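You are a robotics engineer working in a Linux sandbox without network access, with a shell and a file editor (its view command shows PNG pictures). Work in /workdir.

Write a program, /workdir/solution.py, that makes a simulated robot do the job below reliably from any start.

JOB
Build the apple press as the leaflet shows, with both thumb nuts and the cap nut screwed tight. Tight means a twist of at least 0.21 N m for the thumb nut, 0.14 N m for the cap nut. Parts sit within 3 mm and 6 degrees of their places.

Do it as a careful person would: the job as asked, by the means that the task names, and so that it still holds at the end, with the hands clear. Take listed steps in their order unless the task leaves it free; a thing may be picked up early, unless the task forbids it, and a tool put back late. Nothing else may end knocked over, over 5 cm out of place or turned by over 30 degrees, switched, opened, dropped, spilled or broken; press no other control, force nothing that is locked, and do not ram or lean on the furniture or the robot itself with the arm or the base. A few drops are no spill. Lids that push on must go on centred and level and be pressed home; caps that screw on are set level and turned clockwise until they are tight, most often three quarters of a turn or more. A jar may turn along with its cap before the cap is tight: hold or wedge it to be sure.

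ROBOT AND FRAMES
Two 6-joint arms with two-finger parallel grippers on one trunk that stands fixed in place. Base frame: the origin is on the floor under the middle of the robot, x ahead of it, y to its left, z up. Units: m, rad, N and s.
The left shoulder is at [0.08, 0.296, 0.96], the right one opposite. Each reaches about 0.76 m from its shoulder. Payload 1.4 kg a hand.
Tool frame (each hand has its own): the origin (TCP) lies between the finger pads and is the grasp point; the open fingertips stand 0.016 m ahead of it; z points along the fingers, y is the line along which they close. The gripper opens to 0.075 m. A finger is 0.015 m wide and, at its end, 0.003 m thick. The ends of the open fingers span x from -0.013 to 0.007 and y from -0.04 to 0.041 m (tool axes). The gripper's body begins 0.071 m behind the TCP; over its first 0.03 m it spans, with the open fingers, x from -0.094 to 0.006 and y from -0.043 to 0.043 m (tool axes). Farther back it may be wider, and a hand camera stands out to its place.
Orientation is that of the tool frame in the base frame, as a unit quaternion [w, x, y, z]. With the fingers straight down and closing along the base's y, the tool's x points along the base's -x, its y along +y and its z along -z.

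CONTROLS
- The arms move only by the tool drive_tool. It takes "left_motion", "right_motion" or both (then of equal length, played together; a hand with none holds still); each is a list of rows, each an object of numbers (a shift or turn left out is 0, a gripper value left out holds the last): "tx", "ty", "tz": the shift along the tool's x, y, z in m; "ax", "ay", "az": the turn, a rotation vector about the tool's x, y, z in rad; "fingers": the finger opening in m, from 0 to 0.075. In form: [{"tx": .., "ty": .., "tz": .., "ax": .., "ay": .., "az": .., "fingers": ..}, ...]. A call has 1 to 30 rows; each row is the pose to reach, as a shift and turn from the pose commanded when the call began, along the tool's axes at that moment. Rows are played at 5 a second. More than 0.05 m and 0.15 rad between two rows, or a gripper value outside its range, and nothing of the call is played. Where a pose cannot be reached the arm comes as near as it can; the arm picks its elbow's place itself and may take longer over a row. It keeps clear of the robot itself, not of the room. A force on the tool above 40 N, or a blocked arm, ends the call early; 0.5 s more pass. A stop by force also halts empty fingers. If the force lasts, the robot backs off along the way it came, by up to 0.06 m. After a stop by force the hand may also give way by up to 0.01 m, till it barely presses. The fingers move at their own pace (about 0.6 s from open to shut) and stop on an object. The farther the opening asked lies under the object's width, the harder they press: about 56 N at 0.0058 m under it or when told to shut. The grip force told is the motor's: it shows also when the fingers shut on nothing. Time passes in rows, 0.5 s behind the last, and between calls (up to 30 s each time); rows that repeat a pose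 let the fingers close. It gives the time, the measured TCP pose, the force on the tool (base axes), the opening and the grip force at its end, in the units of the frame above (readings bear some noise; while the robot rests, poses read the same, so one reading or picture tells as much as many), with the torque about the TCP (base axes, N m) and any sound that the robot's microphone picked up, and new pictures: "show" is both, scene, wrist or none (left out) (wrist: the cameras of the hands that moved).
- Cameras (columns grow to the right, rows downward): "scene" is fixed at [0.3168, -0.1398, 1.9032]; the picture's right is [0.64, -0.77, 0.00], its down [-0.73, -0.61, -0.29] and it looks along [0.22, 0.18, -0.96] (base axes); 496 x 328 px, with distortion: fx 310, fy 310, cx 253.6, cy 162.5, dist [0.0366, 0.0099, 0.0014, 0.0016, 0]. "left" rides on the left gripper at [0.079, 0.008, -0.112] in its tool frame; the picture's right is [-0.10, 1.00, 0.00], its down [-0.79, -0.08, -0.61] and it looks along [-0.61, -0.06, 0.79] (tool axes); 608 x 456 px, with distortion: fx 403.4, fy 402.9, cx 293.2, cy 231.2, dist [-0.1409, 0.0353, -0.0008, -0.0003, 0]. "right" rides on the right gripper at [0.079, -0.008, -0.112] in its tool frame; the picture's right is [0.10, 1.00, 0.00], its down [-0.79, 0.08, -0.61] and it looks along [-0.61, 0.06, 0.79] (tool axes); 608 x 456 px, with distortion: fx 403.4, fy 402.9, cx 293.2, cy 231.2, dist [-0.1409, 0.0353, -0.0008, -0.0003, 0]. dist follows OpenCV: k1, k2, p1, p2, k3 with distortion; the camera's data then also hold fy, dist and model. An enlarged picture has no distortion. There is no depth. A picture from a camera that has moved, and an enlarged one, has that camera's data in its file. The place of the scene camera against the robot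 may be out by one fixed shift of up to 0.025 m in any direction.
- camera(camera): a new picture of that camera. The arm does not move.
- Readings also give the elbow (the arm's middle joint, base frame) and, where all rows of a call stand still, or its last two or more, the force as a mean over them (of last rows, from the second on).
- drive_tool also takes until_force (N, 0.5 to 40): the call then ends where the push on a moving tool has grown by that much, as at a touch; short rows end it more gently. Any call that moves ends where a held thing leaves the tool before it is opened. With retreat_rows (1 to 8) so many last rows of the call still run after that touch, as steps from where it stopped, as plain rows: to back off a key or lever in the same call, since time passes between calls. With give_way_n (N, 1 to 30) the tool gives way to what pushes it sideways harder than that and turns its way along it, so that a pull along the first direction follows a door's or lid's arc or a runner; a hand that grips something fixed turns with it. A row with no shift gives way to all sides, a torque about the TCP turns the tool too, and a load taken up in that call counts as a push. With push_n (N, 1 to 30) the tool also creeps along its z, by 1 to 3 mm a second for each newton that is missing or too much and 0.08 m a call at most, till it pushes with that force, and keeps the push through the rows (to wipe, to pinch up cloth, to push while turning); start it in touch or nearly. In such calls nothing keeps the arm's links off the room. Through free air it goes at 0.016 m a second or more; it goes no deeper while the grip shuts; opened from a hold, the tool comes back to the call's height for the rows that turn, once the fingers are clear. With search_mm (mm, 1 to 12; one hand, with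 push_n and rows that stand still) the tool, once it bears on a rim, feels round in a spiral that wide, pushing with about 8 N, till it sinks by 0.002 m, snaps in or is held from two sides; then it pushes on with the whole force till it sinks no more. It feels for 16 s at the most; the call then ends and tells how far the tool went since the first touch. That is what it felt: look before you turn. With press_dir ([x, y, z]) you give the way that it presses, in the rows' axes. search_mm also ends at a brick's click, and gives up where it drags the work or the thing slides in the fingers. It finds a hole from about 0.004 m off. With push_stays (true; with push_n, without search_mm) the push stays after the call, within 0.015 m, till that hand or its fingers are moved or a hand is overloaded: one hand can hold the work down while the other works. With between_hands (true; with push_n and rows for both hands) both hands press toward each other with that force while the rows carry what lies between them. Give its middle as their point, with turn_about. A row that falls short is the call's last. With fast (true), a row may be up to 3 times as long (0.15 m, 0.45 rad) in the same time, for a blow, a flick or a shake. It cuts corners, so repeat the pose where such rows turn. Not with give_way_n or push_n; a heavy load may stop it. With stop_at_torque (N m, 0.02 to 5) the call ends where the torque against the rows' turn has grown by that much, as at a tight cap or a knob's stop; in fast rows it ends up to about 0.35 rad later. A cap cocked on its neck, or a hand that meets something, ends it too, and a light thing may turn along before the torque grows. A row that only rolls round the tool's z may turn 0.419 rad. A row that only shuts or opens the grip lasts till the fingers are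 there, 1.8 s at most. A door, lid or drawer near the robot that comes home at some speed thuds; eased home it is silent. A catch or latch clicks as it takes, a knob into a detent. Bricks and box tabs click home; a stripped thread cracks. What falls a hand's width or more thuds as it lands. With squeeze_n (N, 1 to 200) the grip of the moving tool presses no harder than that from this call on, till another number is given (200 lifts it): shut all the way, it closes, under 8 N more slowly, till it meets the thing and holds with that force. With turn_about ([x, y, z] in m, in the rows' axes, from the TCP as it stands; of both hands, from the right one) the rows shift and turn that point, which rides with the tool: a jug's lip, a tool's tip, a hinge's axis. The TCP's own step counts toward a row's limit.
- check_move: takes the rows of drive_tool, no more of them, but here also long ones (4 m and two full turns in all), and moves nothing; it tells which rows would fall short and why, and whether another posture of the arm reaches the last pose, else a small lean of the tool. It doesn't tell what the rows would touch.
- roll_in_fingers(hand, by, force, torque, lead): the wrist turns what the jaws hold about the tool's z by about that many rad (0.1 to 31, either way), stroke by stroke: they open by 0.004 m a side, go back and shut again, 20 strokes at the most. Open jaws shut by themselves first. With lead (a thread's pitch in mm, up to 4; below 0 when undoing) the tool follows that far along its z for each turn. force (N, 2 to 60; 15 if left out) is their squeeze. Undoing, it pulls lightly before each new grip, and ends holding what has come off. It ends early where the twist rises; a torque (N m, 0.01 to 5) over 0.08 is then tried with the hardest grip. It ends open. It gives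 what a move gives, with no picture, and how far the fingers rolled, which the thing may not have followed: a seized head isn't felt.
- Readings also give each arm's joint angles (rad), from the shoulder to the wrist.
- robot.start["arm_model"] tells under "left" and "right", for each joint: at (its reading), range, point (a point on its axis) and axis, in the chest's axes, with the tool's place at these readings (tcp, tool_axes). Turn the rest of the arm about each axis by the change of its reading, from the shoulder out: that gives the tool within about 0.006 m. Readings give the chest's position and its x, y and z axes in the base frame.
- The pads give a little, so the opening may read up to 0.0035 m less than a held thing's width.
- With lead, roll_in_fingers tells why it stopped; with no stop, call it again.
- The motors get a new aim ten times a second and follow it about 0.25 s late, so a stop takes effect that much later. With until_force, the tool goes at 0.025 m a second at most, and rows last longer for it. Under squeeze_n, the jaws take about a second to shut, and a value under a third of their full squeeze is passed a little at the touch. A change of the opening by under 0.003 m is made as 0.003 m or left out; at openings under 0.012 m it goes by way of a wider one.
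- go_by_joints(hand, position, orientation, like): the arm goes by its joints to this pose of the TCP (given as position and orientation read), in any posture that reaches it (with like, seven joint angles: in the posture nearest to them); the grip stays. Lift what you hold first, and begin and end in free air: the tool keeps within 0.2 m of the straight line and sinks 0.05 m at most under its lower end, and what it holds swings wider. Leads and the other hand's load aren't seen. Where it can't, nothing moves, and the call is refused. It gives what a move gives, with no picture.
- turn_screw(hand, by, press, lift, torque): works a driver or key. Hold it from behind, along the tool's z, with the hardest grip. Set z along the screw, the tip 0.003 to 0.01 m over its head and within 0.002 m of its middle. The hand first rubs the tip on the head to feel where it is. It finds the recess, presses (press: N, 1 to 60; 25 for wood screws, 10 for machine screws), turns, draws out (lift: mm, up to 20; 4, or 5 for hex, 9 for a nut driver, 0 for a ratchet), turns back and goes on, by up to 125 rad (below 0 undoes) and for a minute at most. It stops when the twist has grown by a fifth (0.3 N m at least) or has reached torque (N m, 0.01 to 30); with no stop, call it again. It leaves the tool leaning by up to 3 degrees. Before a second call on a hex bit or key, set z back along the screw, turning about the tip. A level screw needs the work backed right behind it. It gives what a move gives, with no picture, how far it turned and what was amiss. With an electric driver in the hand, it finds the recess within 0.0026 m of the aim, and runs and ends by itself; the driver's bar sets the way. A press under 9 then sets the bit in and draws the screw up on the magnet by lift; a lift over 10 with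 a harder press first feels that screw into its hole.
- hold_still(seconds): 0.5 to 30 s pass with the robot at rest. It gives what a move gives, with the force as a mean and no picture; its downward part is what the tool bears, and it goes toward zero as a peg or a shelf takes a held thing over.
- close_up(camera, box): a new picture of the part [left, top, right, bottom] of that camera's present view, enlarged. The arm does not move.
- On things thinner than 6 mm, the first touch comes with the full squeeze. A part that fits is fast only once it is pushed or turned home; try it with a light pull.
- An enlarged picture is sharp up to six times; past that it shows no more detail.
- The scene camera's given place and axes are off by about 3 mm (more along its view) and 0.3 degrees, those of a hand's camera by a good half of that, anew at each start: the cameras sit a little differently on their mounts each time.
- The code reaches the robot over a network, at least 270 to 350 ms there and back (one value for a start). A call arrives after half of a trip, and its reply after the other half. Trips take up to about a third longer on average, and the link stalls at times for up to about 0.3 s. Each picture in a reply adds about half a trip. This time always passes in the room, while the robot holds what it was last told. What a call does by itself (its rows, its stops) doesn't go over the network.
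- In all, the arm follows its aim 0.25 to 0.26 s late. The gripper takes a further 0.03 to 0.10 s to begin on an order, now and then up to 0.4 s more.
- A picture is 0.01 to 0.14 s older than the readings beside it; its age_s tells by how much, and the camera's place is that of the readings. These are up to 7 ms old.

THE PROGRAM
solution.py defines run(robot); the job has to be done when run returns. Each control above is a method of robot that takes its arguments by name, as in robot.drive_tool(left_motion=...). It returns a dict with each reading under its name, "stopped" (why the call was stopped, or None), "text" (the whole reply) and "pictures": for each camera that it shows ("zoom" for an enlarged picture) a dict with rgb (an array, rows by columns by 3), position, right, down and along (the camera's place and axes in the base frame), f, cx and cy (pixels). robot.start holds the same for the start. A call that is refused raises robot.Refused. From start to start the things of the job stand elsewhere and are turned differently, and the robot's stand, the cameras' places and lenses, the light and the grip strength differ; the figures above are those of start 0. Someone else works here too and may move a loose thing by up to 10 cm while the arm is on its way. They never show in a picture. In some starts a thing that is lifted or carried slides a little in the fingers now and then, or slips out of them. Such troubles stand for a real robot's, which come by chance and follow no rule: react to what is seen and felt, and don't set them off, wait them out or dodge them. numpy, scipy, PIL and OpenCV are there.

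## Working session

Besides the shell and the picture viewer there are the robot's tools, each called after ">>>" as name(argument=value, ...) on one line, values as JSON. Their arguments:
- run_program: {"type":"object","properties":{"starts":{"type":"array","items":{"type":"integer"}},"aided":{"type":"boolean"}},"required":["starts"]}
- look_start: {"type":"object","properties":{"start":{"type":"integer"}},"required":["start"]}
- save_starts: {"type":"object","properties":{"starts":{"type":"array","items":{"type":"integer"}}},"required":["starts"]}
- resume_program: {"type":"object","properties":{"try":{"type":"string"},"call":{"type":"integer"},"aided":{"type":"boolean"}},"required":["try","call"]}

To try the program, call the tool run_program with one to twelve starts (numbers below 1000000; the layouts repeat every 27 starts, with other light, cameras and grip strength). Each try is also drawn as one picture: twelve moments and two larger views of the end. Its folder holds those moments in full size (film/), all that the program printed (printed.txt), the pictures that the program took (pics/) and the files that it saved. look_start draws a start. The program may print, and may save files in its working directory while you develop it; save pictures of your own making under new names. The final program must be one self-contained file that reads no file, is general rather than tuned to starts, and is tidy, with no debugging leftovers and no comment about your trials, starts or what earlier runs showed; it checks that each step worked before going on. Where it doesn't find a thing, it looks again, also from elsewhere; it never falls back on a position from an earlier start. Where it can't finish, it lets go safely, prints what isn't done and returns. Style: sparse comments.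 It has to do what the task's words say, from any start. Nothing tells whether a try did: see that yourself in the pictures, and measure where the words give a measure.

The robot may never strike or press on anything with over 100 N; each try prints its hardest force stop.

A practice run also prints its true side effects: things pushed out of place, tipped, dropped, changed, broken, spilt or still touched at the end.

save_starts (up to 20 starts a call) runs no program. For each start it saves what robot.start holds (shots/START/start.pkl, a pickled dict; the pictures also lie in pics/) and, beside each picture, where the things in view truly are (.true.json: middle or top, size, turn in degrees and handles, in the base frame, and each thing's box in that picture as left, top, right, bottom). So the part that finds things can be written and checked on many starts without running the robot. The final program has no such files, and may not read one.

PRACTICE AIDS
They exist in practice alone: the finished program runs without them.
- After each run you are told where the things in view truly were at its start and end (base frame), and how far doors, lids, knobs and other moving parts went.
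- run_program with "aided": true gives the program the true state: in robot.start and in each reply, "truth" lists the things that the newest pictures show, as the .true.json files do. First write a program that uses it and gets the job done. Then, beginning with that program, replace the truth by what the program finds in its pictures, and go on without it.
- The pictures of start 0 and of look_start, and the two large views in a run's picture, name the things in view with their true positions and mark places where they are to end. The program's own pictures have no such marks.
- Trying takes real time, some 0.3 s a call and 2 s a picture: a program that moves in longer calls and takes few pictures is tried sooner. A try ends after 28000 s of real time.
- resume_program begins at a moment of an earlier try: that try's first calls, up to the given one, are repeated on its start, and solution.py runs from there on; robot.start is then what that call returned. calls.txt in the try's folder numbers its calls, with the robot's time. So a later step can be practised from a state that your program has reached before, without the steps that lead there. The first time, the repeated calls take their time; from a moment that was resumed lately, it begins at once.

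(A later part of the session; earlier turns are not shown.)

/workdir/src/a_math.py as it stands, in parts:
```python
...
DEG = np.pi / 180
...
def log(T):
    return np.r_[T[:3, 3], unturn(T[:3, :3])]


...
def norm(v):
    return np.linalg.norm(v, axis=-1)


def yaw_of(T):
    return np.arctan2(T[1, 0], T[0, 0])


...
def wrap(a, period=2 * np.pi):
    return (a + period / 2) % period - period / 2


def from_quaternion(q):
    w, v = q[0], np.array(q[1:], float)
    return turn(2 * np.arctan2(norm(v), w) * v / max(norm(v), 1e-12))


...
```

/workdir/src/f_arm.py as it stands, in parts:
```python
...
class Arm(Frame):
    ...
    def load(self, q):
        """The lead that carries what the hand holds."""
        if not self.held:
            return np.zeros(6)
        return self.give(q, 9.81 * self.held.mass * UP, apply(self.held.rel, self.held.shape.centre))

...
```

>>> run_program(starts=[100,101,102,103,104,105,106,107,108,109,110,111])

```text
start 100: the program ran to its end; ended at 1595 s after 673 calls; force stops 0; side effects: none; picture: runs/041_start100/film.png
truly, at the start (base frame, m): press stand middle [0.562, -0.049, 0.846], turned -88.0 degrees; socket ring middle [0.714, -0.275, 0.75], turned -67.0 degrees; oak stave middle [0.447, 0.269, 0.805], turned -79.0 degrees; oak stave middle [0.516, 0.282, 0.805], turned -79.0 degrees; oak stave middle [0.457, 0.22, 0.805], turned -79.0 degrees; oak stave middle [0.525, 0.232, 0.805], turned -79.0 degrees; oak stave middle [0.535, 0.183, 0.805], turned -79.0 degrees; oak stave middle [0.466, 0.17, 0.805], turned -79.0 degrees; oak stave middle [0.475, 0.121, 0.805], turned -79.0 degrees; oak stave middle [0.544, 0.134, 0.805], turned -79.0 degrees; basket hoop middle [0.733, -0.487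, 0.753], turned -74.0 degrees; pressing plate middle [0.419, -0.234, 0.774], turned -87.0 degrees; press beam middle [0.753, 0.134, 0.808], turned -99.0 degrees; hand wheel middle [0.438, -0.39, 0.747], turned -70.0 degrees; thumb nut middle [0.548, -0.21, 0.748], turned -68.0 degrees; thumb nut middle [0.574, -0.335, 0.748], turned -75.0 degrees
truly, at the end (base frame, m): press stand middle [0.494, -0.027, 0.846], turned -99.0 degrees; socket ring middle [0.505, -0.029, 0.79], turned -54.0 degrees; oak stave middle [0.472, 0.016, 0.835], turned -54.0 degrees; oak stave middle [0.551, 0.005, 0.835], turned -144.0 degrees; oak stave middle [0.449, -0.02, 0.835], turned 171.0 degrees; oak stave middle [0.496, -0.085, 0.835], turned -98.0 degrees; oak stave middle [0.561, -0.037, 0.835], turned -9.0 degrees; oak stave middle [0.513, 0.028, 0.835], turned -99.0 degrees; oak stave middle [0.459, -0.062, 0.835], turned -144.0 degrees; oak stave middle [0.538, -0.075, 0.835], turned -54.0 degrees; basket hoop middle [0.504, -0.029, 0.887], turned -54.0 degrees; pressing plate middle [0.505, -0.03, 0.835], turned -66.0 degrees; press beam middle [0.505, -0.029, 0.943], turned -99.0 degrees; hand wheel middle [0.505, -0.029, 0.982], turned -8.0 degrees; thumb nut middle [0.521, 0.068, 0.951], turned 85.0 degrees; thumb nut middle [0.491, -0.126, 0.951], turned 113.0 degrees
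REFUSED go_by_joints it found no way there; nothing moved
[640] 1530s   wheel [-0.0, -0.1, -0.2, -0.3, 0.1, 7.0]
[673] 1595s END clear real 3048

start 101: the program ran to its end; ended at 1629 s after 718 calls; force stops 0; side effects: none; picture: runs/041_start101/film.png
truly, at the start (base frame, m): press stand middle [0.653, -0.043, 0.846], turned -93.0 degrees; socket ring middle [0.68, -0.282, 0.75], turned -67.0 degrees; oak stave middle [0.446, 0.291, 0.805], turned -73.0 degrees; oak stave middle [0.513, 0.311, 0.805], turned -73.0 degrees; oak stave middle [0.461, 0.243, 0.805], turned -73.0 degrees; oak stave middle [0.528, 0.264, 0.805], turned -73.0 degrees; oak stave middle [0.542, 0.216, 0.805], turned -73.0 degrees; oak stave middle [0.475, 0.195, 0.805], turned -73.0 degrees; oak stave middle [0.49, 0.148, 0.805], turned -73.0 degrees; oak stave middle [0.557, 0.168, 0.805], turned -73.0 degrees; basket hoop middle [0.661, -0.478, 0.753], turned -94.0 degrees; pressing plate middle [0.444, -0.165, 0.774], turned -82.0 degrees; press beam middle [0.681, 0.222, 0.808], turned -107.0 degrees; hand wheel middle [0.436, -0.394, 0.747], turned -72.0 degrees; thumb nut middle [0.544, -0.25, 0.748], turned -58.0 degrees; thumb nut middle [0.425, -0.279, 0.748], turned -88.0 degrees
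truly, at the end (base frame, m): press stand middle [0.489, -0.012, 0.846], turned -96.0 degrees; socket ring middle [0.5, -0.013, 0.79], turned -51.0 degrees; oak stave middle [0.464, 0.031, 0.835], turned -51.0 degrees; oak stave middle [0.444, -0.007, 0.835], turned 175.0 degrees; oak stave middle [0.495, -0.07, 0.835], turned -96.0 degrees; oak stave middle [0.557, -0.019, 0.835], turned -6.0 degrees; oak stave middle [0.506, 0.044, 0.835], turned -96.0 degrees; oak stave middle [0.456, -0.049, 0.835], turned -140.0 degrees; oak stave middle [0.536, -0.057, 0.835], turned -51.0 degrees; basket hoop middle [0.5, -0.013, 0.887], turned -6.0 degrees; pressing plate middle [0.501, -0.014, 0.835], turned -71.0 degrees; press beam middle [0.5, -0.013, 0.943], turned -96.0 degrees; hand wheel middle [0.5, -0.013, 0.982], turned -6.0 degrees; thumb nut middle [0.492, -0.111, 0.951], turned 118.0 degrees; thumb nut middle [0.511, 0.084, 0.951], turned 55.0 degrees; cap nut middle [0.5, -0.013, 1.001], turned 110.0 degrees
[685] 1571s   wheel [-0.3, 0.0, -0.4, -0.2, -0.0, 7.3]
[718] 1629s END clear real 3258

start 102: the program ran to its end; ended at 1621 s after 698 calls; force stops 0; side effects: none; picture: runs/041_start102/film.png
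truly, at the start (base frame, m): press stand middle [0.618, 0.001, 0.846], turned -93.0 degrees; socket ring middle [0.673, -0.214, 0.75], turned -104.0 degrees; oak stave middle [0.339, 0.352, 0.805], turned -91.0 degrees; oak stave middle [0.409, 0.352, 0.805], turned -91.0 degrees; oak stave middle [0.338, 0.302, 0.805], turned -91.0 degrees; oak stave middle [0.408, 0.302, 0.805], turned -91.0 degrees; oak stave middle [0.407, 0.252, 0.805], turned -91.0 degrees; oak stave middle [0.337, 0.252, 0.805], turned -91.0 degrees; oak stave middle [0.337, 0.202, 0.805], turned -91.0 degrees; oak stave middle [0.407, 0.202, 0.805], turned -91.0 degrees; basket hoop middle [0.625, -0.43, 0.753], turned -123.0 degrees; pressing plate middle [0.384, -0.241, 0.774], turned -76.0 degrees; press beam middle [0.61, 0.298, 0.808], turned -118.0 degrees; hand wheel middle [0.39, -0.378, 0.747], turned -83.0 degrees; thumb nut middle [0.496, -0.193, 0.748], turned -119.0 degrees; thumb nut middle [0.507, -0.278, 0.748], turned -123.0 degrees
truly, at the end (base frame, m): press stand middle [0.48, -0.006, 0.846], turned -89.0 degrees; socket ring middle [0.491, -0.006, 0.79], turned -89.0 degrees; oak stave middle [0.49, 0.051, 0.835], turned -89.0 degrees; oak stave middle [0.548, -0.005, 0.835], turned -179.0 degrees; oak stave middle [0.45, 0.034, 0.835], turned -44.0 degrees; oak stave middle [0.492, -0.062, 0.835], turned -89.0 degrees; oak stave middle [0.434, -0.007, 0.835], turned -179.0 degrees; oak stave middle [0.452, -0.046, 0.835], turned -134.0 degrees; oak stave middle [0.532, -0.045, 0.835], turned -44.0 degrees; basket hoop middle [0.49, -0.006, 0.887], turned -89.0 degrees; pressing plate middle [0.49, -0.006, 0.835], turned -59.0 degrees; press beam middle [0.491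, -0.006, 0.943], turned -89.0 degrees; hand wheel middle [0.49, -0.007, 0.982], turned 1.0 degrees; thumb nut middle [0.49, 0.092, 0.951], turned 51.0 degrees; thumb nut middle [0.493, -0.104, 0.951], turned 72.0 degrees; cap nut middle [0.491, -0.006, 1.001], turned 120.0 degrees
[324] 698s   placed hoop [-1.2, 0.6, -0.2, 0.2, 0.1, -0.1]
[698] 1621s END clear real 3062

start 103: the program ran to its end; ended at 1616 s after 697 calls; force stops 0; side effects: none; picture: runs/041_start103/film.png
truly, at the start (base frame, m): press stand middle [0.616, 0.031, 0.846], turned -90.0 degrees; socket ring middle [0.67, -0.177, 0.75], turned -85.0 degrees; oak stave middle [0.444, 0.381, 0.805], turned -93.0 degrees; oak stave middle [0.514, 0.377, 0.805], turned -93.0 degrees; oak stave middle [0.442, 0.331, 0.805], turned -93.0 degrees; oak stave middle [0.512, 0.327, 0.805], turned -93.0 degrees; oak stave middle [0.509, 0.277, 0.805], turned -93.0 degrees; oak stave middle [0.439, 0.281, 0.805], turned -93.0 degrees; oak stave middle [0.436, 0.231, 0.805], turned -93.0 degrees; oak stave middle [0.506, 0.227, 0.805], turned -93.0 degrees; basket hoop middle [0.656, -0.352, 0.753], turned -80.0 degrees; pressing plate middle [0.439, -0.143, 0.774], turned -102.0 degrees; press beam middle [0.766, 0.31, 0.808], turned -82.0 degrees; hand wheel middle [0.448, -0.29, 0.747], turned -81.0 degrees; thumb nut middle [0.534, -0.169, 0.748], turned -108.0 degrees; thumb nut middle [0.54, -0.22, 0.748], turned -90.0 degrees
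truly, at the end (base frame, m): press stand middle [0.484, 0.008, 0.846], turned -85.0 degrees; socket ring middle [0.496, 0.01, 0.79], turned -85.0 degrees; oak stave middle [0.459, -0.034, 0.835], turned -130.0 degrees; oak stave middle [0.539, -0.027, 0.835], turned 140.0 degrees; oak stave middle [0.439, 0.005, 0.835], turned -175.0 degrees; oak stave middle [0.501, -0.047, 0.835], turned -85.0 degrees; oak stave middle [0.532, 0.053, 0.835], turned -131.0 degrees; oak stave middle [0.452, 0.046, 0.835], turned -40.0 degrees; oak stave middle [0.491, 0.066, 0.835], turned -86.0 degrees; oak stave middle [0.552, 0.015, 0.835], turned -176.0 degrees; basket hoop middle [0.496, 0.009, 0.887], turned 4.0 degrees; pressing plate middle [0.496, 0.009, 0.835], turned -97.0 degrees; press beam middle [0.495, 0.009, 0.943], turned -85.0 degrees; hand wheel middle [0.495, 0.009, 0.982], turned 4.0 degrees; thumb nut middle [0.488, 0.107, 0.951], turned 49.0 degrees; thumb nut middle [0.504, -0.089, 0.951], turned 78.0 degrees
[663] 1552s   wheel [0.1, -0.2, -0.2, -0.2, 0.2, 7.0]
[697] 1616s END clear real 3240

start 104: the program ran to its end; ended at 1713 s after 728 calls; force stops 0; side effects: none; picture: runs/041_start104/film.png
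truly, at the start (base frame, m): press stand middle [0.593, -0.05, 0.846], turned -91.0 degrees; socket ring middle [0.696, -0.266, 0.75], turned -82.0 degrees; oak stave middle [0.519, 0.34, 0.805], turned -116.0 degrees; oak stave middle [0.582, 0.309, 0.805], turned -116.0 degrees; oak stave middle [0.497, 0.295, 0.805], turned -116.0 degrees; oak stave middle [0.56, 0.264, 0.805], turned -116.0 degrees; oak stave middle [0.538, 0.219, 0.805], turned -116.0 degrees; oak stave middle [0.475, 0.25, 0.805], turned -116.0 degrees; oak stave middle [0.453, 0.205, 0.805], turned -116.0 degrees; oak stave middle [0.516, 0.174, 0.805], turned -116.0 degrees; basket hoop middle [0.646, -0.497, 0.753], turned -89.0 degrees; pressing plate middle [0.448, -0.238, 0.774], turned -102.0 degrees; press beam middle [0.754, 0.123, 0.808], turned -97.0 degrees; hand wheel middle [0.431, -0.385, 0.747], turned -75.0 degrees; thumb nut middle [0.543, -0.254, 0.748], turned -63.0 degrees; thumb nut middle [0.546, -0.323, 0.748], turned -101.0 degrees
truly, at the end (base frame, m): press stand middle [0.498, -0.02, 0.846], turned -101.0 degrees; socket ring middle [0.509, -0.022, 0.79], turned -56.0 degrees; oak stave middle [0.462, -0.053, 0.835], turned -146.0 degrees; oak stave middle [0.54, -0.068, 0.835], turned 124.0 degrees; oak stave middle [0.52, 0.034, 0.835], turned -101.0 degrees; oak stave middle [0.565, -0.032, 0.835], turned 169.0 degrees; oak stave middle [0.498, -0.077, 0.835], turned -101.0 degrees; oak stave middle [0.453, -0.011, 0.835], turned 169.0 degrees; oak stave middle [0.477, 0.025, 0.835], turned -56.0 degrees; basket hoop middle [0.509, -0.022, 0.887], turned -11.0 degrees; pressing plate middle [0.508, -0.022, 0.835], turned -84.0 degrees; press beam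 middle [0.509, -0.023, 0.943], turned -101.0 degrees; hand wheel middle [0.509, -0.022, 0.982], turned -11.0 degrees; thumb nut middle [0.529, 0.074, 0.951], turned 108.0 degrees; thumb nut middle [0.491, -0.118, 0.951], turned 83.0 degrees; cap nut middle [0.509, -0.023, 1.001], turned 109.0 degrees
[356] 776s   placed plate [-1.2, 1.0, 0.1, 0.0, -0.1, 0.0]
[694] 1651s   wheel [-0.0, -0.1, -0.2, -0.2, -0.0, 7.3]
[728] 1712s END clear real 3191

start 105: the program ran to its end; ended at 1693 s after 752 calls; force stops 0; side effects: none; picture: runs/041_start105/film.png
truly, at the start (base frame, m): press stand middle [0.65, -0.057, 0.846], turned -96.0 degrees; socket ring middle [0.652, -0.288, 0.75], turned -85.0 degrees; oak stave middle [0.459, 0.334, 0.805], turned -85.0 degrees; oak stave middle [0.529, 0.34, 0.805], turned -85.0 degrees; oak stave middle [0.463, 0.284, 0.805], turned -85.0 degrees; oak stave middle [0.533, 0.29, 0.805], turned -85.0 degrees; oak stave middle [0.537, 0.24, 0.805], turned -85.0 degrees; oak stave middle [0.467, 0.234, 0.805], turned -85.0 degrees; oak stave middle [0.471, 0.184, 0.805], turned -85.0 degrees; oak stave middle [0.541, 0.19, 0.805], turned -85.0 degrees; basket hoop middle [0.685, -0.474, 0.753], turned -129.0 degrees; pressing plate middle [0.432, -0.148, 0.774], turned -111.0 degrees; press beam middle [0.657, 0.256, 0.808], turned -82.0 degrees; hand wheel middle [0.454, -0.417, 0.747], turned -87.0 degrees; thumb nut middle [0.504, -0.268, 0.748], turned -107.0 degrees; thumb nut middle [0.409, -0.264, 0.748], turned -57.0 degrees
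truly, at the end (base frame, m): press stand middle [0.498, -0.006, 0.846], turned -103.0 degrees; socket ring middle [0.509, -0.008, 0.79], turned -57.0 degrees; oak stave middle [0.478, 0.04, 0.835], turned -58.0 degrees; oak stave middle [0.453, 0.004, 0.835], turned 168.0 degrees; oak stave middle [0.497, -0.064, 0.835], turned -102.0 degrees; oak stave middle [0.565, -0.02, 0.835], turned -12.0 degrees; oak stave middle [0.521, 0.048, 0.835], turned -103.0 degrees; oak stave middle [0.461, -0.039, 0.835], turned -148.0 degrees; oak stave middle [0.539, -0.055, 0.835], turned -57.0 degrees; basket hoop middle [0.508, -0.008, 0.887], turned -57.0 degrees; pressing plate middle [0.508, -0.009, 0.835], turned -123.0 degrees; press beam middle [0.509, -0.008, 0.943], turned -103.0 degrees; hand wheel middle [0.509, -0.007, 0.982], turned -13.0 degrees; thumb nut middle [0.488, -0.104, 0.951], turned 80.0 degrees; thumb nut middle [0.531, 0.087, 0.951], turned 138.0 degrees; cap nut middle [0.509, -0.008, 1.001], turned 128.0 degrees
REFUSED go_by_joints it found no way there; nothing moved
[350] 741s   placed plate [-2.9, -1.3, -0.0, 0.1, -0.1, -0.0]
[717] 1628s   wheel [-0.0, -0.0, -0.1, -0.2, 0.1, 6.9]
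[752] 1693s END clear real 3162

start 106: the program ran to its end; ended at 1614 s after 694 calls; force stops 0; side effects: none; picture: runs/041_start106/film.png
truly, at the start (base frame, m): press stand middle [0.578, -0.012, 0.846], turned -95.0 degrees; socket ring middle [0.687, -0.242, 0.75], turned -94.0 degrees; oak stave middle [0.403, 0.368, 0.805], turned -93.0 degrees; oak stave middle [0.472, 0.364, 0.805], turned -93.0 degrees; oak stave middle [0.4, 0.318, 0.805], turned -93.0 degrees; oak stave middle [0.47, 0.315, 0.805], turned -93.0 degrees; oak stave middle [0.468, 0.265, 0.805], turned -93.0 degrees; oak stave middle [0.398, 0.268, 0.805], turned -93.0 degrees; oak stave middle [0.396, 0.218, 0.805], turned -93.0 degrees; oak stave middle [0.466, 0.215, 0.805], turned -93.0 degrees; basket hoop middle [0.685, -0.431, 0.753], turned -125.0 degrees; pressing plate middle [0.417, -0.214, 0.774], turned -77.0 degrees; press beam middle [0.632, 0.246, 0.808], turned -78.0 degrees; hand wheel middle [0.446, -0.361, 0.747], turned -80.0 degrees; thumb nut middle [0.532, -0.193, 0.748], turned -73.0 degrees; thumb nut middle [0.546, -0.289, 0.748], turned -71.0 degrees
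truly, at the end (base frame, m): press stand middle [0.497, -0.009, 0.846], turned -93.0 degrees; socket ring middle [0.508, -0.009, 0.79], turned -93.0 degrees; oak stave middle [0.466, -0.047, 0.835], turned -138.0 degrees; oak stave middle [0.546, -0.051, 0.835], turned 132.0 degrees; oak stave middle [0.451, -0.006, 0.835], turned 177.0 degrees; oak stave middle [0.505, -0.064, 0.835], turned -93.0 degrees; oak stave middle [0.55, 0.029, 0.835], turned -138.0 degrees; oak stave middle [0.47, 0.033, 0.835], turned -48.0 degrees; oak stave middle [0.511, 0.048, 0.835], turned -93.0 degrees; oak stave middle [0.564, -0.012, 0.835], turned -3.0 degrees; basket hoop middle [0.507, -0.009, 0.887], turned -93.0 degrees; pressing plate middle [0.508, -0.009, 0.835], turned -66.0 degrees; press beam middle [0.508, -0.009, 0.943], turned -93.0 degrees; hand wheel middle [0.507, -0.009, 0.982], turned -3.0 degrees; thumb nut middle [0.514, 0.089, 0.951], turned 83.0 degrees; thumb nut middle [0.504, -0.107, 0.951], turned 123.0 degrees
REFUSED go_by_joints it found no way there; nothing moved
[660] 1551s   wheel [0.1, -0.1, -0.2, -0.3, -0.0, 7.4]
[694] 1614s END clear real 3143

start 107: the program ran to its end; ended at 1655 s after 743 calls; force stops 0; side effects: none; picture: runs/041_start107/film.png
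truly, at the start (base frame, m): press stand middle [0.592, -0.039, 0.846], turned -83.0 degrees; socket ring middle [0.663, -0.278, 0.75], turned -63.0 degrees; oak stave middle [0.508, 0.324, 0.805], turned -115.0 degrees; oak stave middle [0.571, 0.294, 0.805], turned -115.0 degrees; oak stave middle [0.487, 0.278, 0.805], turned -115.0 degrees; oak stave middle [0.551, 0.249, 0.805], turned -115.0 degrees; oak stave middle [0.53, 0.203, 0.805], turned -115.0 degrees; oak stave middle [0.466, 0.233, 0.805], turned -115.0 degrees; oak stave middle [0.445, 0.187, 0.805], turned -115.0 degrees; oak stave middle [0.509, 0.158, 0.805], turned -115.0 degrees; basket hoop middle [0.721, -0.454, 0.753], turned -92.0 degrees; pressing plate middle [0.432, -0.277, 0.774], turned -111.0 degrees; press beam middle [0.748, 0.234, 0.808], turned -120.0 degrees; hand wheel middle [0.445, -0.438, 0.747], turned -86.0 degrees; thumb nut middle [0.533, -0.211, 0.748], turned -72.0 degrees; thumb nut middle [0.527, -0.284, 0.748], turned -94.0 degrees
truly, at the end (base frame, m): press stand middle [0.5, -0.016, 0.846], turned -98.0 degrees; socket ring middle [0.511, -0.018, 0.79], turned -53.0 degrees; oak stave middle [0.465, -0.052, 0.835], turned -143.0 degrees; oak stave middle [0.544, -0.063, 0.835], turned 127.0 degrees; oak stave middle [0.519, 0.038, 0.835], turned -98.0 degrees; oak stave middle [0.566, -0.026, 0.835], turned 172.0 degrees; oak stave middle [0.503, -0.072, 0.835], turned -98.0 degrees; oak stave middle [0.454, -0.009, 0.835], turned 172.0 degrees; oak stave middle [0.476, 0.028, 0.835], turned -53.0 degrees; oak stave middle [0.556, 0.016, 0.835], turned -143.0 degrees; basket hoop middle [0.509, -0.017, 0.887], turned -53.0 degrees; pressing plate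 middle [0.511, -0.018, 0.835], turned -75.0 degrees; press beam middle [0.51, -0.018, 0.943], turned -98.0 degrees; hand wheel middle [0.51, -0.018, 0.982], turned -8.0 degrees; thumb nut middle [0.525, 0.079, 0.951], turned 73.0 degrees; thumb nut middle [0.497, -0.115, 0.951], turned 86.0 degrees
[708] 1593s   wheel [0.0, -0.2, -0.1, -0.4, -0.2, 7.2]
[743] 1655s END clear real 3238

start 108: the program ran to its end; ended at 1604 s after 702 calls; force stops 0; side effects: none; picture: runs/041_start108/film.png
truly, at the start (base frame, m): press stand middle [0.566, 0.017, 0.846], turned -90.0 degrees; socket ring middle [0.656, -0.206, 0.75], turned -86.0 degrees; oak stave middle [0.45, 0.342, 0.805], turned -102.0 degrees; oak stave middle [0.518, 0.328, 0.805], turned -102.0 degrees; oak stave middle [0.44, 0.293, 0.805], turned -102.0 degrees; oak stave middle [0.508, 0.279, 0.805], turned -102.0 degrees; oak stave middle [0.498, 0.23, 0.805], turned -102.0 degrees; oak stave middle [0.43, 0.244, 0.805], turned -102.0 degrees; oak stave middle [0.42, 0.195, 0.805], turned -102.0 degrees; oak stave middle [0.488, 0.181, 0.805], turned -102.0 degrees; basket hoop middle [0.729, -0.4, 0.753], turned -85.0 degrees; pressing plate middle [0.449, -0.183, 0.774], turned -94.0 degrees; press beam middle [0.665, 0.283, 0.808], turned -116.0 degrees; hand wheel middle [0.438, -0.387, 0.747], turned -75.0 degrees; thumb nut middle [0.431, -0.091, 0.748], turned -86.0 degrees; thumb nut middle [0.533, -0.271, 0.748], turned -58.0 degrees
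truly, at the end (base frame, m): press stand middle [0.502, 0.023, 0.846], turned -91.0 degrees; socket ring middle [0.513, 0.023, 0.79], turned -91.0 degrees; oak stave middle [0.472, -0.016, 0.835], turned -136.0 degrees; oak stave middle [0.552, -0.017, 0.835], turned 134.0 degrees; oak stave middle [0.514, 0.081, 0.835], turned -91.0 degrees; oak stave middle [0.57, 0.023, 0.835], turned 179.0 degrees; oak stave middle [0.554, 0.063, 0.835], turned -136.0 degrees; oak stave middle [0.473, 0.064, 0.835], turned -46.0 degrees; oak stave middle [0.457, 0.025, 0.835], turned 179.0 degrees; oak stave middle [0.512, -0.032, 0.835], turned -91.0 degrees; basket hoop middle [0.512, 0.023, 0.887], turned -46.0 degrees; pressing plate middle [0.513, 0.023, 0.835], turned -97.0 degrees; press beam middle [0.513, 0.023, 0.943], turned -91.0 degrees; hand wheel middle [0.513, 0.023, 0.982], turned 0.0 degrees; thumb nut middle [0.516, 0.121, 0.951], turned 104.0 degrees; thumb nut middle [0.512, -0.075, 0.951], turned 117.0 degrees
[104] 229s SETBACK the stave is not where it was reach
[278] 595s SETBACK the hoop is not where it was reach
[349] 732s   placed hoop [-1.2, 1.3, -0.4, 0.0, 0.0, -0.1]
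[702] 1604s END clear real 2987

start 109: the program ran to its end; ended at 1839 s after 782 calls; force stops 0; side effects: none; picture: runs/041_start109/film.png
truly, at the start (base frame, m): press stand middle [0.64, -0.041, 0.846], turned -93.0 degrees; socket ring middle [0.674, -0.285, 0.75], turned -91.0 degrees; oak stave middle [0.418, 0.318, 0.805], turned -71.0 degrees; oak stave middle [0.484, 0.341, 0.805], turned -71.0 degrees; oak stave middle [0.434, 0.271, 0.805], turned -71.0 degrees; oak stave middle [0.5, 0.294, 0.805], turned -71.0 degrees; oak stave middle [0.516, 0.246, 0.805], turned -71.0 degrees; oak stave middle [0.45, 0.224, 0.805], turned -71.0 degrees; oak stave middle [0.466, 0.176, 0.805], turned -71.0 degrees; oak stave middle [0.533, 0.199, 0.805], turned -71.0 degrees; basket hoop middle [0.693, -0.454, 0.753], turned -115.0 degrees; pressing plate middle [0.455, -0.164, 0.774], turned -94.0 degrees; press beam middle [0.648, 0.222, 0.808], turned -91.0 degrees; hand wheel middle [0.44, -0.404, 0.747], turned -79.0 degrees; thumb nut middle [0.567, -0.234, 0.748], turned -100.0 degrees; thumb nut middle [0.539, -0.29, 0.748], turned -110.0 degrees
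truly, at the end (base frame, m): press stand middle [0.504, -0.014, 0.846], turned -96.0 degrees; socket ring middle [0.515, -0.015, 0.79], turned -51.0 degrees; oak stave middle [0.48, 0.029, 0.835], turned -51.0 degrees; oak stave middle [0.559, 0.021, 0.835], turned -141.0 degrees; oak stave middle [0.458, -0.009, 0.835], turned 174.0 degrees; oak stave middle [0.51, -0.071, 0.835], turned -96.0 degrees; oak stave middle [0.572, -0.02, 0.835], turned -6.0 degrees; oak stave middle [0.522, 0.042, 0.835], turned -96.0 degrees; oak stave middle [0.472, -0.05, 0.835], turned -141.0 degrees; oak stave middle [0.551, -0.058, 0.835], turned -51.0 degrees; basket hoop middle [0.515, -0.015, 0.887], turned -96.0 degrees; pressing plate middle [0.514, -0.016, 0.835], turned -99.0 degrees; press beam middle [0.515, -0.015, 0.943], turned -96.0 degrees; hand wheel middle [0.515, -0.014, 0.982], turned -6.0 degrees; thumb nut middle [0.527, 0.082, 0.951], turned 73.0 degrees; thumb nut middle [0.505, -0.113, 0.951], turned 57.0 degrees
[311] 660s   placed hoop [-1.0, 1.2, -0.4, 0.2, 0.1, 0.0]
[321] 686s SETBACK the plate is not where it was follow
[498] 1144s SETBACK the thumb nut is not where it was follow
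[519] 1213s SETBACK the thumb nut is not where it was follow
[748] 1780s   wheel [-0.1, 0.0, -0.3, -0.1, -0.0, 7.1]
[782] 1839s END clear real 3391

start 110: the program ran to its end; ended at 1580 s after 696 calls; force stops 1, the hardest at 40 N; side effects: none; picture: runs/041_start110/film.png
truly, at the start (base frame, m): press stand middle [0.617, -0.055, 0.846], turned -94.0 degrees; socket ring middle [0.711, -0.261, 0.75], turned -90.0 degrees; oak stave middle [0.452, 0.342, 0.805], turned -91.0 degrees; oak stave middle [0.522, 0.34, 0.805], turned -91.0 degrees; oak stave middle [0.451, 0.292, 0.805], turned -91.0 degrees; oak stave middle [0.521, 0.29, 0.805], turned -91.0 degrees; oak stave middle [0.52, 0.24, 0.805], turned -91.0 degrees; oak stave middle [0.45, 0.242, 0.805], turned -91.0 degrees; oak stave middle [0.449, 0.192, 0.805], turned -91.0 degrees; oak stave middle [0.519, 0.19, 0.805], turned -91.0 degrees; basket hoop middle [0.706, -0.456, 0.753], turned -106.0 degrees; pressing plate middle [0.438, -0.17, 0.774], turned -92.0 degrees; press beam middle [0.673, 0.234, 0.808], turned -124.0 degrees; hand wheel middle [0.445, -0.399, 0.747], turned -82.0 degrees; thumb nut middle [0.514, -0.266, 0.748], turned -73.0 degrees; thumb nut middle [0.608, -0.304, 0.748], turned -107.0 degrees
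truly, at the end (base frame, m): press stand middle [0.488, -0.023, 0.846], turned -100.0 degrees; socket ring middle [0.499, -0.024, 0.79], turned -100.0 degrees; oak stave middle [0.509, 0.032, 0.835], turned -100.0 degrees; oak stave middle [0.554, -0.033, 0.835], turned 170.0 degrees; oak stave middle [0.465, 0.022, 0.835], turned -55.0 degrees; oak stave middle [0.489, -0.079, 0.835], turned -100.0 degrees; oak stave middle [0.442, -0.014, 0.835], turned 170.0 degrees; oak stave middle [0.452, -0.057, 0.835], turned -144.0 degrees; oak stave middle [0.532, -0.07, 0.835], turned -55.0 degrees; basket hoop middle [0.497, -0.025, 0.887], turned -100.0 degrees; pressing plate middle [0.498, -0.025, 0.835], turned -87.0 degrees; press beam middle [0.498, -0.025, 0.943], turned -100.0 degrees; hand wheel middle [0.498, -0.024, 0.982], turned -10.0 degrees; thumb nut middle [0.516, 0.072, 0.951], turned 95.0 degrees; thumb nut middle [0.482, -0.121, 0.951], turned 71.0 degrees; cap nut middle [0.498, -0.025, 1.001], turned 159.0 degrees
REFUSED go_by_joints it found no way there; nothing moved
REFUSED go_by_joints it found no way there; nothing moved
[318] 668s   placed hoop [-1.2, 0.7, -0.4, 0.2, -0.0, -0.4]
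[661] 1515s   wheel [-0.0, -0.0, -0.3, -0.4, -0.1, 7.2]
[696] 1580s END clear real 3203

start 111: the program ran to its end; ended at 1726 s after 764 calls; force stops 0; side effects: none; picture: runs/041_start111/film.png
truly, at the start (base frame, m): press stand middle [0.612, 0.012, 0.846], turned -94.0 degrees; socket ring middle [0.707, -0.209, 0.75], turned -93.0 degrees; oak stave middle [0.428, 0.347, 0.805], turned -91.0 degrees; oak stave middle [0.498, 0.346, 0.805], turned -91.0 degrees; oak stave middle [0.427, 0.297, 0.805], turned -91.0 degrees; oak stave middle [0.497, 0.296, 0.805], turned -91.0 degrees; oak stave middle [0.496, 0.246, 0.805], turned -91.0 degrees; oak stave middle [0.426, 0.247, 0.805], turned -91.0 degrees; oak stave middle [0.425, 0.197, 0.805], turned -91.0 degrees; oak stave middle [0.495, 0.196, 0.805], turned -91.0 degrees; basket hoop middle [0.715, -0.399, 0.753], turned -78.0 degrees; pressing plate middle [0.42, -0.14, 0.774], turned -97.0 degrees; press beam middle [0.612, 0.325, 0.808], turned -92.0 degrees; hand wheel middle [0.438, -0.34, 0.747], turned -70.0 degrees; thumb nut middle [0.568, -0.198, 0.748], turned -73.0 degrees; thumb nut middle [0.553, -0.286, 0.748], turned -76.0 degrees
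truly, at the end (base frame, m): press stand middle [0.49, 0.013, 0.846], turned -91.0 degrees; socket ring middle [0.501, 0.013, 0.79], turned -91.0 degrees; oak stave middle [0.502, 0.07, 0.835], turned -91.0 degrees; oak stave middle [0.558, 0.012, 0.835], turned 179.0 degrees; oak stave middle [0.461, 0.053, 0.835], turned -46.0 degrees; oak stave middle [0.5, -0.044, 0.835], turned -91.0 degrees; oak stave middle [0.444, 0.014, 0.835], turned 179.0 degrees; oak stave middle [0.46, -0.027, 0.835], turned -136.0 degrees; oak stave middle [0.539, -0.027, 0.835], turned -46.0 degrees; basket hoop middle [0.501, 0.012, 0.887], turned -1.0 degrees; pressing plate middle [0.5, 0.012, 0.835], turned -53.0 degrees; press beam middle [0.501, 0.013, 0.943], turned -91.0 degrees; hand wheel middle [0.501, 0.013, 0.982], turned -1.0 degrees; thumb nut middle [0.504, 0.11, 0.951], turned 77.0 degrees; thumb nut middle [0.5, -0.086, 0.951], turned 107.0 degrees; cap nut middle [0.501, 0.013, 1.001], turned 132.0 degrees
[56] 125s SETBACK the ring is not where it was follow
[350] 757s   placed plate [-2.7, -0.9, -0.2, 0.0, -0.1, 0.0]
[377] 807s   placed plate [-2.1, -0.7, -0.0, -0.1, -0.0, 0.0]
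[722] 1650s   wheel [-0.1, 0.3, -0.3, 0.0, 0.1, 6.1]
[764] 1726s END clear real 3447
```

View /workdir/runs/041_start109/film.png

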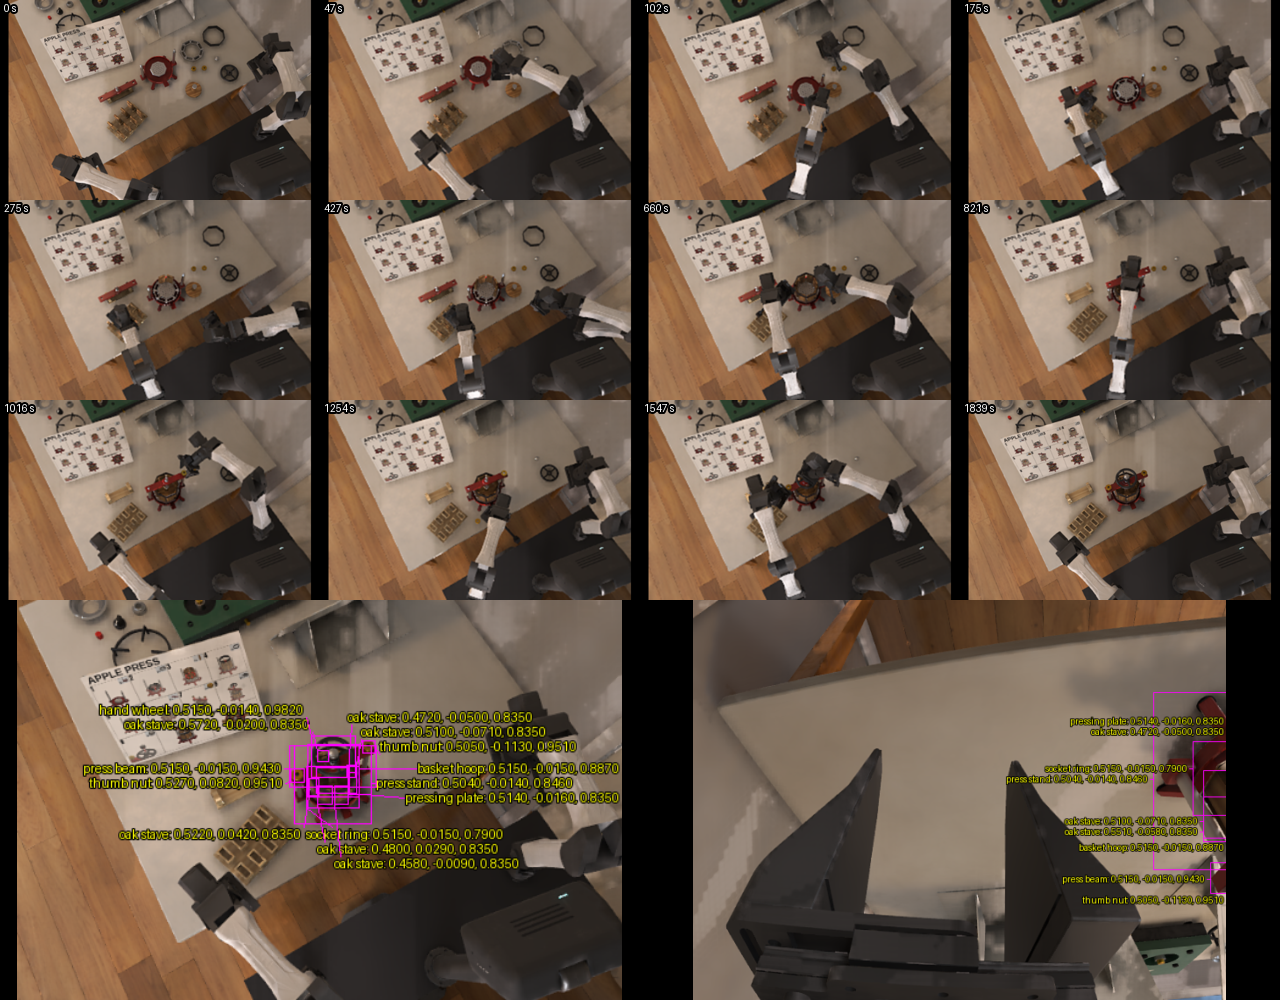

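```bash
cd /workdir; ls runs/041_start109 | grep -v ck_; for r in runs/041_*; do echo == $r; grep -E "STEP (nut|cap|clear)|twist|wheel \[" $r/notes.txt | awk '/STEP/{if(l)print l; l=$4; n=0; next} /twist/{l=l" | "$4">"$5($0~/torque/?"T":"")} /wheel/{l=l" W"$NF} END{print l}' | cut -c1-330; done
```

```text
calls.txt
film
film.png
log.pkl
notes.txt
pics
printed.txt
seen.pkl
solution.py
== runs/041_start100
nut1 | 130>129 | 130>130 | 130>122T | 130>7T
nut2 | 60>59 | 130>122T | 130>130 | 130>112T | 130>109T | 130>15T W0.3]
cap | 70>69 | 110>109 | 110>109 | 110>109 | 110>109 | 110>62T | 110>6T W7.0] | 110>7T | 110>4T W0.1]
clear
== runs/041_start101
nut1 | 130>129 | 130>130 | 130>123T | 130>3T
nut2 | 70>69 | 130>113T | 130>129 | 130>84T | 130>17T W0.3]
cap | 80>79 | 110>109 | 110>110 | 110>109 | 110>67T | 110>11T W7.3] | 110>12T | 110>10T W-0.3]
clear
== runs/041_start102
nut1 | 130>129 | 130>129 | 130>123T | 130>7T
nut2 | 130>129 | 130>129 | 130>129 | 130>21T | 130>6T W0.1]
cap | 70>70 | 110>109 | 110>76T | 110>109 | 110>63T | 110>4T W0.3]
clear
== runs/041_start103
nut1 | 110>109 | 130>129 | 130>129 | 130>129 | 130>26T | 130>17T
nut2 | 130>129 | 130>129 | 130>129 | 130>21T | 130>5T W0.4]
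cap | 90>89 | 110>109 | 110>109 | 110>109 | 110>109 | 110>58T | 110>4T W7.0] | 110>36T | 110>11T W-0.5]
clear
== runs/041_start104
nut1 | 110>109 | 130>129 | 130>130 | 130>19T | 130>7T
nut2 | 60>59 | 130>115T | 130>129 | 130>118T | 130>129 | 130>108T | 130>24T W0.3]
cap | 70>70 | 110>109 | 110>109 | 110>109 | 110>52T | 110>11T W7.3] | 110>14T | 110>11T W-0.4]
clear
== runs/041_start105
nut1 | 130>129 | 130>129 | 130>129 | 130>128 | 130>10T | 130>11T
nut2 | 130>129 | 130>129 | 130>129 | 130>49T | 130>24T W-0.3]
cap | 90>89 | 110>94T | 110>109 | 110>109 | 110>56T | 110>3T W6.9] | 110>9T | 110>21T W-0.3]
clear
== runs/041_start106
nut1 | 130>129 | 130>129 | 130>15T | 130>9T
nut2 | 70>69 | 130>122T | 130>129 | 130>116T | 130>78T | 130>52T | 130>27T W0.3]
cap | 90>89 | 110>109 | 110>109 | 110>104T | 110>15T W7.4] | 110>23T | 110>16T W0.0]
clear
== runs/041_start107
nut1 | 110>109 | 130>129 | 130>129 | 130>116T | 130>7T
nut2 | 50>49 | 130>129 | 130>129 | 130>129 | 130>21T | 130>115T | 130>27T W-0.5]
cap | 90>89 | 110>99T | 110>109 | 110>109 | 110>62T | 110>4T W7.2] | 110>4T | 110>4T W-0.5]
clear
== runs/041_start108
nut1 | 90>89 | 130>129 | 130>129 | 130>120T | 130>7T
nut2 | 130>129 | 130>129 | 130>129 | 130>29T | 130>2T W0.6]
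cap | 70>70 | 110>109 | 110>110 | 110>110 | 110>75T | 110>29T W1.5]
clear
== runs/041_start109
nut1 | 90>89 | 130>129 | 130>129 | 130>129 | 130>129 | 130>60T | 130>4T
nut2 | 90>89 | 130>129 | 130>129 | 130>129 | 130>56T | 130>31T W-0.1]
cap | 70>69 | 90>89 | 90>89 | 90>75T | 90>18T W7.1] | 90>23T | 90>17T W0.2]
clear
== runs/041_start110
nut1 | 110>109 | 130>129 | 130>129 | 130>17T | 130>17T
nut2 | 70>69 | 130>108T | 130>129 | 130>110T | 130>41T | 130>11T W0.4]
cap | 80>79 | 110>109 | 110>109 | 110>109 | 110>109 | 110>84T | 110>21T W7.2] | 110>24T | 110>4T W-0.0]
clear
== runs/041_start111
nut1 | 110>109 | 130>129 | 130>129 | 130>15T | 130>14T
nut2 | 50>49 | 130>129 | 130>129 | 130>122T | 130>82T | 130>6T W-0.1]
cap | 90>89 | 110>109 | 110>109 | 110>109 | 110>47T | 110>14T W6.1] | 110>20T | 110>5T W-0.8]
clear
```

```bash
cd /workdir/tmp/w1; cat > ../tq.py <<'EOF'
import sys; args = sys.argv[1:]; sys.argv = sys.argv[:1]
exec(open('/workdir/dev/off.py').read())
for d in sorted(glob.glob(f'/workdir/runs/{args[0]}*')):
    LOG, _ = pickle.load(open(d + '/log.pkl', 'rb'))
    print('==', d[-12:])
    prev = None; line = ''
    for i, (name, kw, r, _) in enumerate(LOG):
        tr = r.get('truth')
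        if 'stop_at_torque' in kw:
            side = 'left' if 'left_motion' in kw else 'right'
            p = np.array(r[side + '_position'])
            def near(tr):
                c = [t for t in (tr or []) if 'nut' in t['name']]
                c = [t for t in c if norm(np.array(t.get('middle', t.get('centre', [0,0,0]))) - p) < 0.04]
                return c[0] if c else None
            a, b = near(LOG[i - 1][2].get('truth')), near(tr)
            R0, R1 = (from_quaternion(x[side + '_orientation']) for x in (LOG[i - 1][2], r))
            hand = -yaw_of(R1 @ R0.T) / DEG
            if a and b and i and not line: print(a)
            line = f'{i} {side[0]} hand {hand:.0f} nut {(a["turn_deg"] - b["turn_deg"]) % 360 if a and b else None} {"T" if r["stopped"] else "-"} tz {r[side + "_wrist_torque"][2]:.2f} from {LOG[i - 1][2][side + "_wrist_torque"][2]:.2f} grip {r[side + "_grasp_force"]}' if (not a or 'turn_deg' in a) else str(a)
            print('  ', line)
EOF
ls /workdir/runs | grep 039; timeout 500 python ../tq.py 039_start5 | head -40
```

```text
039_start54
039_start55
039_start57
039_start61
039_start67
039_start68
039_start69
039_start70
039_start72
039_start74
039_start76
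039_start77
== /039_start54
== /039_start55
{'name': 'thumb nut', 'centre': [0.502, -0.113, 0.953], 'size': [0.029, 0.029, 0.017], 'yaw': 162.0, 'tilt': 0, 'foot_top_z': [0.945, 0.962]}
   {'name': 'thumb nut', 'centre': [0.502, -0.113, 0.953], 'size': [0.029, 0.029, 0.017], 'yaw': 162.0, 'tilt': 0, 'foot_top_z': [0.945, 0.962]}
   {'name': 'thumb nut', 'centre': [0.502, -0.113, 0.953], 'size': [0.029, 0.029, 0.017], 'yaw': 62.0, 'tilt': 0, 'foot_top_z': [0.944, 0.961]}
   {'name': 'thumb nut', 'centre': [0.502, -0.113, 0.952], 'size': [0.029, 0.029, 0.017], 'yaw': -60.0, 'tilt': 0, 'foot_top_z': [0.944, 0.961]}
   {'name': 'thumb nut', 'centre': [0.502, -0.113, 0.952], 'size': [0.029, 0.029, 0.017], 'yaw': 177.0, 'tilt': 0, 'foot_top_z': [0.943, 0.96]}
   {'name': 'thumb nut', 'centre': [0.502, -0.113, 0.951], 'size': [0.029, 0.029, 0.017], 'yaw': 76.0, 'tilt': 0, 'foot_top_z': [0.943, 0.96]}
   {'name': 'thumb nut', 'centre': [0.523, 0.082, 0.953], 'size': [0.029, 0.029, 0.017], 'yaw': 75.0, 'tilt': 0, 'foot_top_z': [0.945, 0.962]}
   {'name': 'thumb nut', 'centre': [0.523, 0.082, 0.953], 'size': [0.029, 0.029, 0.017], 'yaw': -56.0, 'tilt': 0, 'foot_top_z': [0.944, 0.961]}
   {'name': 'thumb nut', 'centre': [0.523, 0.082, 0.952], 'size': [0.029, 0.029, 0.017], 'yaw': -156.0, 'tilt': 0, 'foot_top_z': [0.944, 0.961]}
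   {'name': 'thumb nut', 'centre': [0.523, 0.082, 0.952], 'size': [0.029, 0.029, 0.017], 'yaw': 88.0, 'tilt': 0, 'foot_top_z': [0.943, 0.96]}
   {'name': 'thumb nut', 'centre': [0.523, 0.082, 0.951], 'size': [0.029, 0.029, 0.017], 'yaw': 35.0, 'tilt': 0, 'foot_top_z': [0.943, 0.96]}
   688 l hand 99 nut None - tz 0.11 from -0.02 grip 54.1
   692 l hand 99 nut None - tz 0.14 from -0.03 grip 54.5
   697 l hand 71 nut None T tz -0.32 from -0.13 grip 54.2
   702 l hand 12 nut None T tz -0.29 from -0.18 grip 52.9
== /039_start57
{'name': 'thumb nut', 'centre': [0.511, -0.088, 0.953], 'size': [0.029, 0.029, 0.017], 'yaw': -139.0, 'tilt': 0, 'foot_top_z': [0.945, 0.962]}
   {'name': 'thumb nut', 'centre': [0.511, -0.088, 0.953], 'size': [0.029, 0.029, 0.017], 'yaw': -139.0, 'tilt': 0, 'foot_top_z': [0.945, 0.962]}
   {'name': 'thumb nut', 'centre': [0.511, -0.088, 0.953], 'size': [0.029, 0.029, 0.017], 'yaw': 97.0, 'tilt': 0, 'foot_top_z': [0.944, 0.961]}
   {'name': 'thumb nut', 'centre': [0.511, -0.088, 0.952], 'size': [0.029, 0.029, 0.017], 'yaw': -30.0, 'tilt': 0, 'foot_top_z': [0.944, 0.961]}
   {'name': 'thumb nut', 'centre': [0.511, -0.088, 0.952], 'size': [0.029, 0.029, 0.017], 'yaw': -152.0, 'tilt': 0, 'foot_top_z': [0.943, 0.96]}
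   {'name': 'thumb nut', 'centre': [0.511, -0.088, 0.951], 'size': [0.029, 0.029, 0.017], 'yaw': 110.0, 'tilt': 0, 'foot_top_z': [0.943, 0.96]}
   {'name': 'thumb nut', 'centre': [0.512, 0.108, 0.953], 'size': [0.029, 0.029, 0.017], 'yaw': 165.0, 'tilt': 0, 'foot_top_z': [0.945, 0.962]}
   {'name': 'thumb nut', 'centre': [0.512, 0.108, 0.953], 'size': [0.029, 0.029, 0.017], 'yaw': 50.0, 'tilt': 0, 'foot_top_z': [0.944, 0.961]}
   {'name': 'thumb nut', 'centre': [0.512, 0.108, 0.952], 'size': [0.029, 0.029, 0.017], 'yaw': -69.0, 'tilt': 0, 'foot_top_z': [0.944, 0.961]}
   {'name': 'thumb nut', 'centre': [0.512, 0.108, 0.952], 'size': [0.029, 0.029, 0.017], 'yaw': 168.0, 'tilt': 0, 'foot_top_z': [0.943, 0.96]}
   {'name': 'thumb nut', 'centre': [0.512, 0.108, 0.951], 'size': [0.029, 0.029, 0.017], 'yaw': 76.0, 'tilt': 0, 'foot_top_z': [0.943, 0.96]}
   669 l hand 109 nut None - tz 0.14 from -0.02 grip 57.4
   673 l hand 109 nut None - tz 0.13 from -0.25 grip 56.6
   677 l hand 7 nut None T tz -0.11 from -0.20 grip 56.7
   682 l hand 40 nut None T tz -0.36 from -0.14 grip 56.6
   687 l hand 14 nut None T tz -0.23 from -0.16 grip 55.6
```

```bash
cd /workdir/tmp/w1; cat > ../tq.py <<'EOF'
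import sys; args = sys.argv[1:]; sys.argv = sys.argv[:1]
exec(open('/workdir/dev/off.py').read())
for d in sorted(glob.glob(f'/workdir/runs/{args[0]}*')):
    LOG, _ = pickle.load(open(d + '/log.pkl', 'rb'))
    line = ''; last = -99
    for i, (name, kw, r, _) in enumerate(LOG):
        if 'stop_at_torque' in kw and 'refused' not in r:
            side = 'left' if 'left_motion' in kw else 'right'
            p = np.array(r[side + '_position'])
            def near(tr):
                c = [t for t in (tr or []) if 'nut' in t['name'] and norm(np.array(t['centre']) - p) < 0.04]
                return c[0] if c else None
            a, b = near(LOG[i - 1][2].get('truth')), near(r.get('truth'))
            R0, R1 = (from_quaternion(x[side + '_orientation']) for x in (LOG[i - 1][2], r))
            hand = -yaw_of(R1 @ R0.T) / DEG
            if i - last > 12: line += f'\n  {d[-2:]} {side[0]} {b and b["name"][:3]} grip {r[side + "_grasp_force"]:.0f}:'
            last = i
            line += f' {hand:.0f}/{round(wrap(a["yaw"] - b["yaw"] - 90, 360) + 90) if a and b else "?"}{"T" if r["stopped"] else ""}' + (f'>{b["yaw"]:.0f}' if b and r['stopped'] else '')
    print(line, end='')
EOF
timeout 550 python ../tq.py 039_
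```

```text
  55 r thu grip 54: 105/105T>57 128/131 128/130 101/102T>75 22/10T>66
  55 l thu grip 53: 128/132 107/103T>-159 118/118T>86 67/53T>35 11/1T>34
  55 l None grip 54: 99/? 99/? 71/?T 12/?T
  57 r thu grip 57: 129/130 129/132 129/128 100/98T>110 18/8T>102
  57 l thu grip 58: 115/116T>49 129/132 129/130 89/94T>74 4/2T>74
  57 l None grip 57: 109/? 109/? 7/?T 40/?T 14/?T
  61 r thu grip 52: 129/126 129/127 116/103T>92 7/8T>85
  61 l thu grip 53: 129/125 129/125 69/60T>62 12/3T>60
  61 r None grip 53: 109/? 109/? 34/?T 4/?T
  61 r None grip 53: 11/?T 8/?T
  67 r thu grip 58: 129/128 128/128 28/30T>89 4/5T>87
  67 l thu grip 58: 129/127 129/128 129/128 30/20T>64 24/16T>51
  67 r None grip 58: 109/? 109/? 109/? 109/? 17/?T 12/?T
  67 r None grip 58: 19/?T 12/?T
  68 r thu grip 60: 128/129 129/132 129/130 31/30T>87 9/10T>79
  68 l thu grip 58: 129/126 129/127 106/98T>107 14/12T>98
  68 r None grip 60: 89/? 89/? 89/? 55/?T 12/?T
  68 r None grip 60: 14/?T 12/?T
  69 r thu grip 50: 129/126 129/127 117/117T>-165 129/128 61/43T>27 4/2T>27
  69 l thu grip 50: 129/124 129/127 119/114T>121 27/15T>107
  69 r None grip 49: 99/? 99/? 70/?T 11/?T
  70 r thu grip 58: 129/129 128/127 110/108T>98 3/3T>96
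  70 l thu grip 58: 105/106T>-63 113/108T>-166 126/128T>71 8/7T>64
  70 r None grip 58: 109/? 109/? 109/? 46/?T 12/?T
  70 r None grip 58: 22/?T 13/?T
  72 r thu grip 57: 129/131 123/120T>82 12/9T>74
  72 l thu grip 57: 109/110T>120 129/128 128/131 129/132 24/25T>112 42/43T>70 5/5T>65
  72 r None grip 56: 89/?T 109/? 109/? 67/?T 6/?T
  72 r None grip 57: 9/?T 5/?T
  74 r thu grip 58: 128/126 128/128 120/122T>123 5/7T>116
  74 l thu grip 58: 129/129 116/115T>-106 110/111T>147 61/57T>99 5/3T>97
  74 r None grip 58: 108/? 99/?T 109/? 108/? 8/?T 7/?T
  74 r None grip 58: 13/?T 11/?T
  76 r thu grip 55: 129/133 129/131 109/107T>-148 129/130 61/47T>63 2/1T>62
  76 l thu grip 54: 129/126 25/15T>46 3/4T>43
  76 l None grip 54: 109/? 109/? 109/? 36/?T 5/?T
  76 l None grip 55: 15/?T 8/?T
  77 r thu grip 59: 129/127 125/125T>97 8/7T>90
  77 l thu grip 58: 129/131 129/132 118/117T>-155 115/105T>104 8/9T>95
  77 r None grip 58: 109/? 109/? 15/?T 109/? 79/?T 8/?T
  77 r None grip 59: 15/?T 10/?T
```

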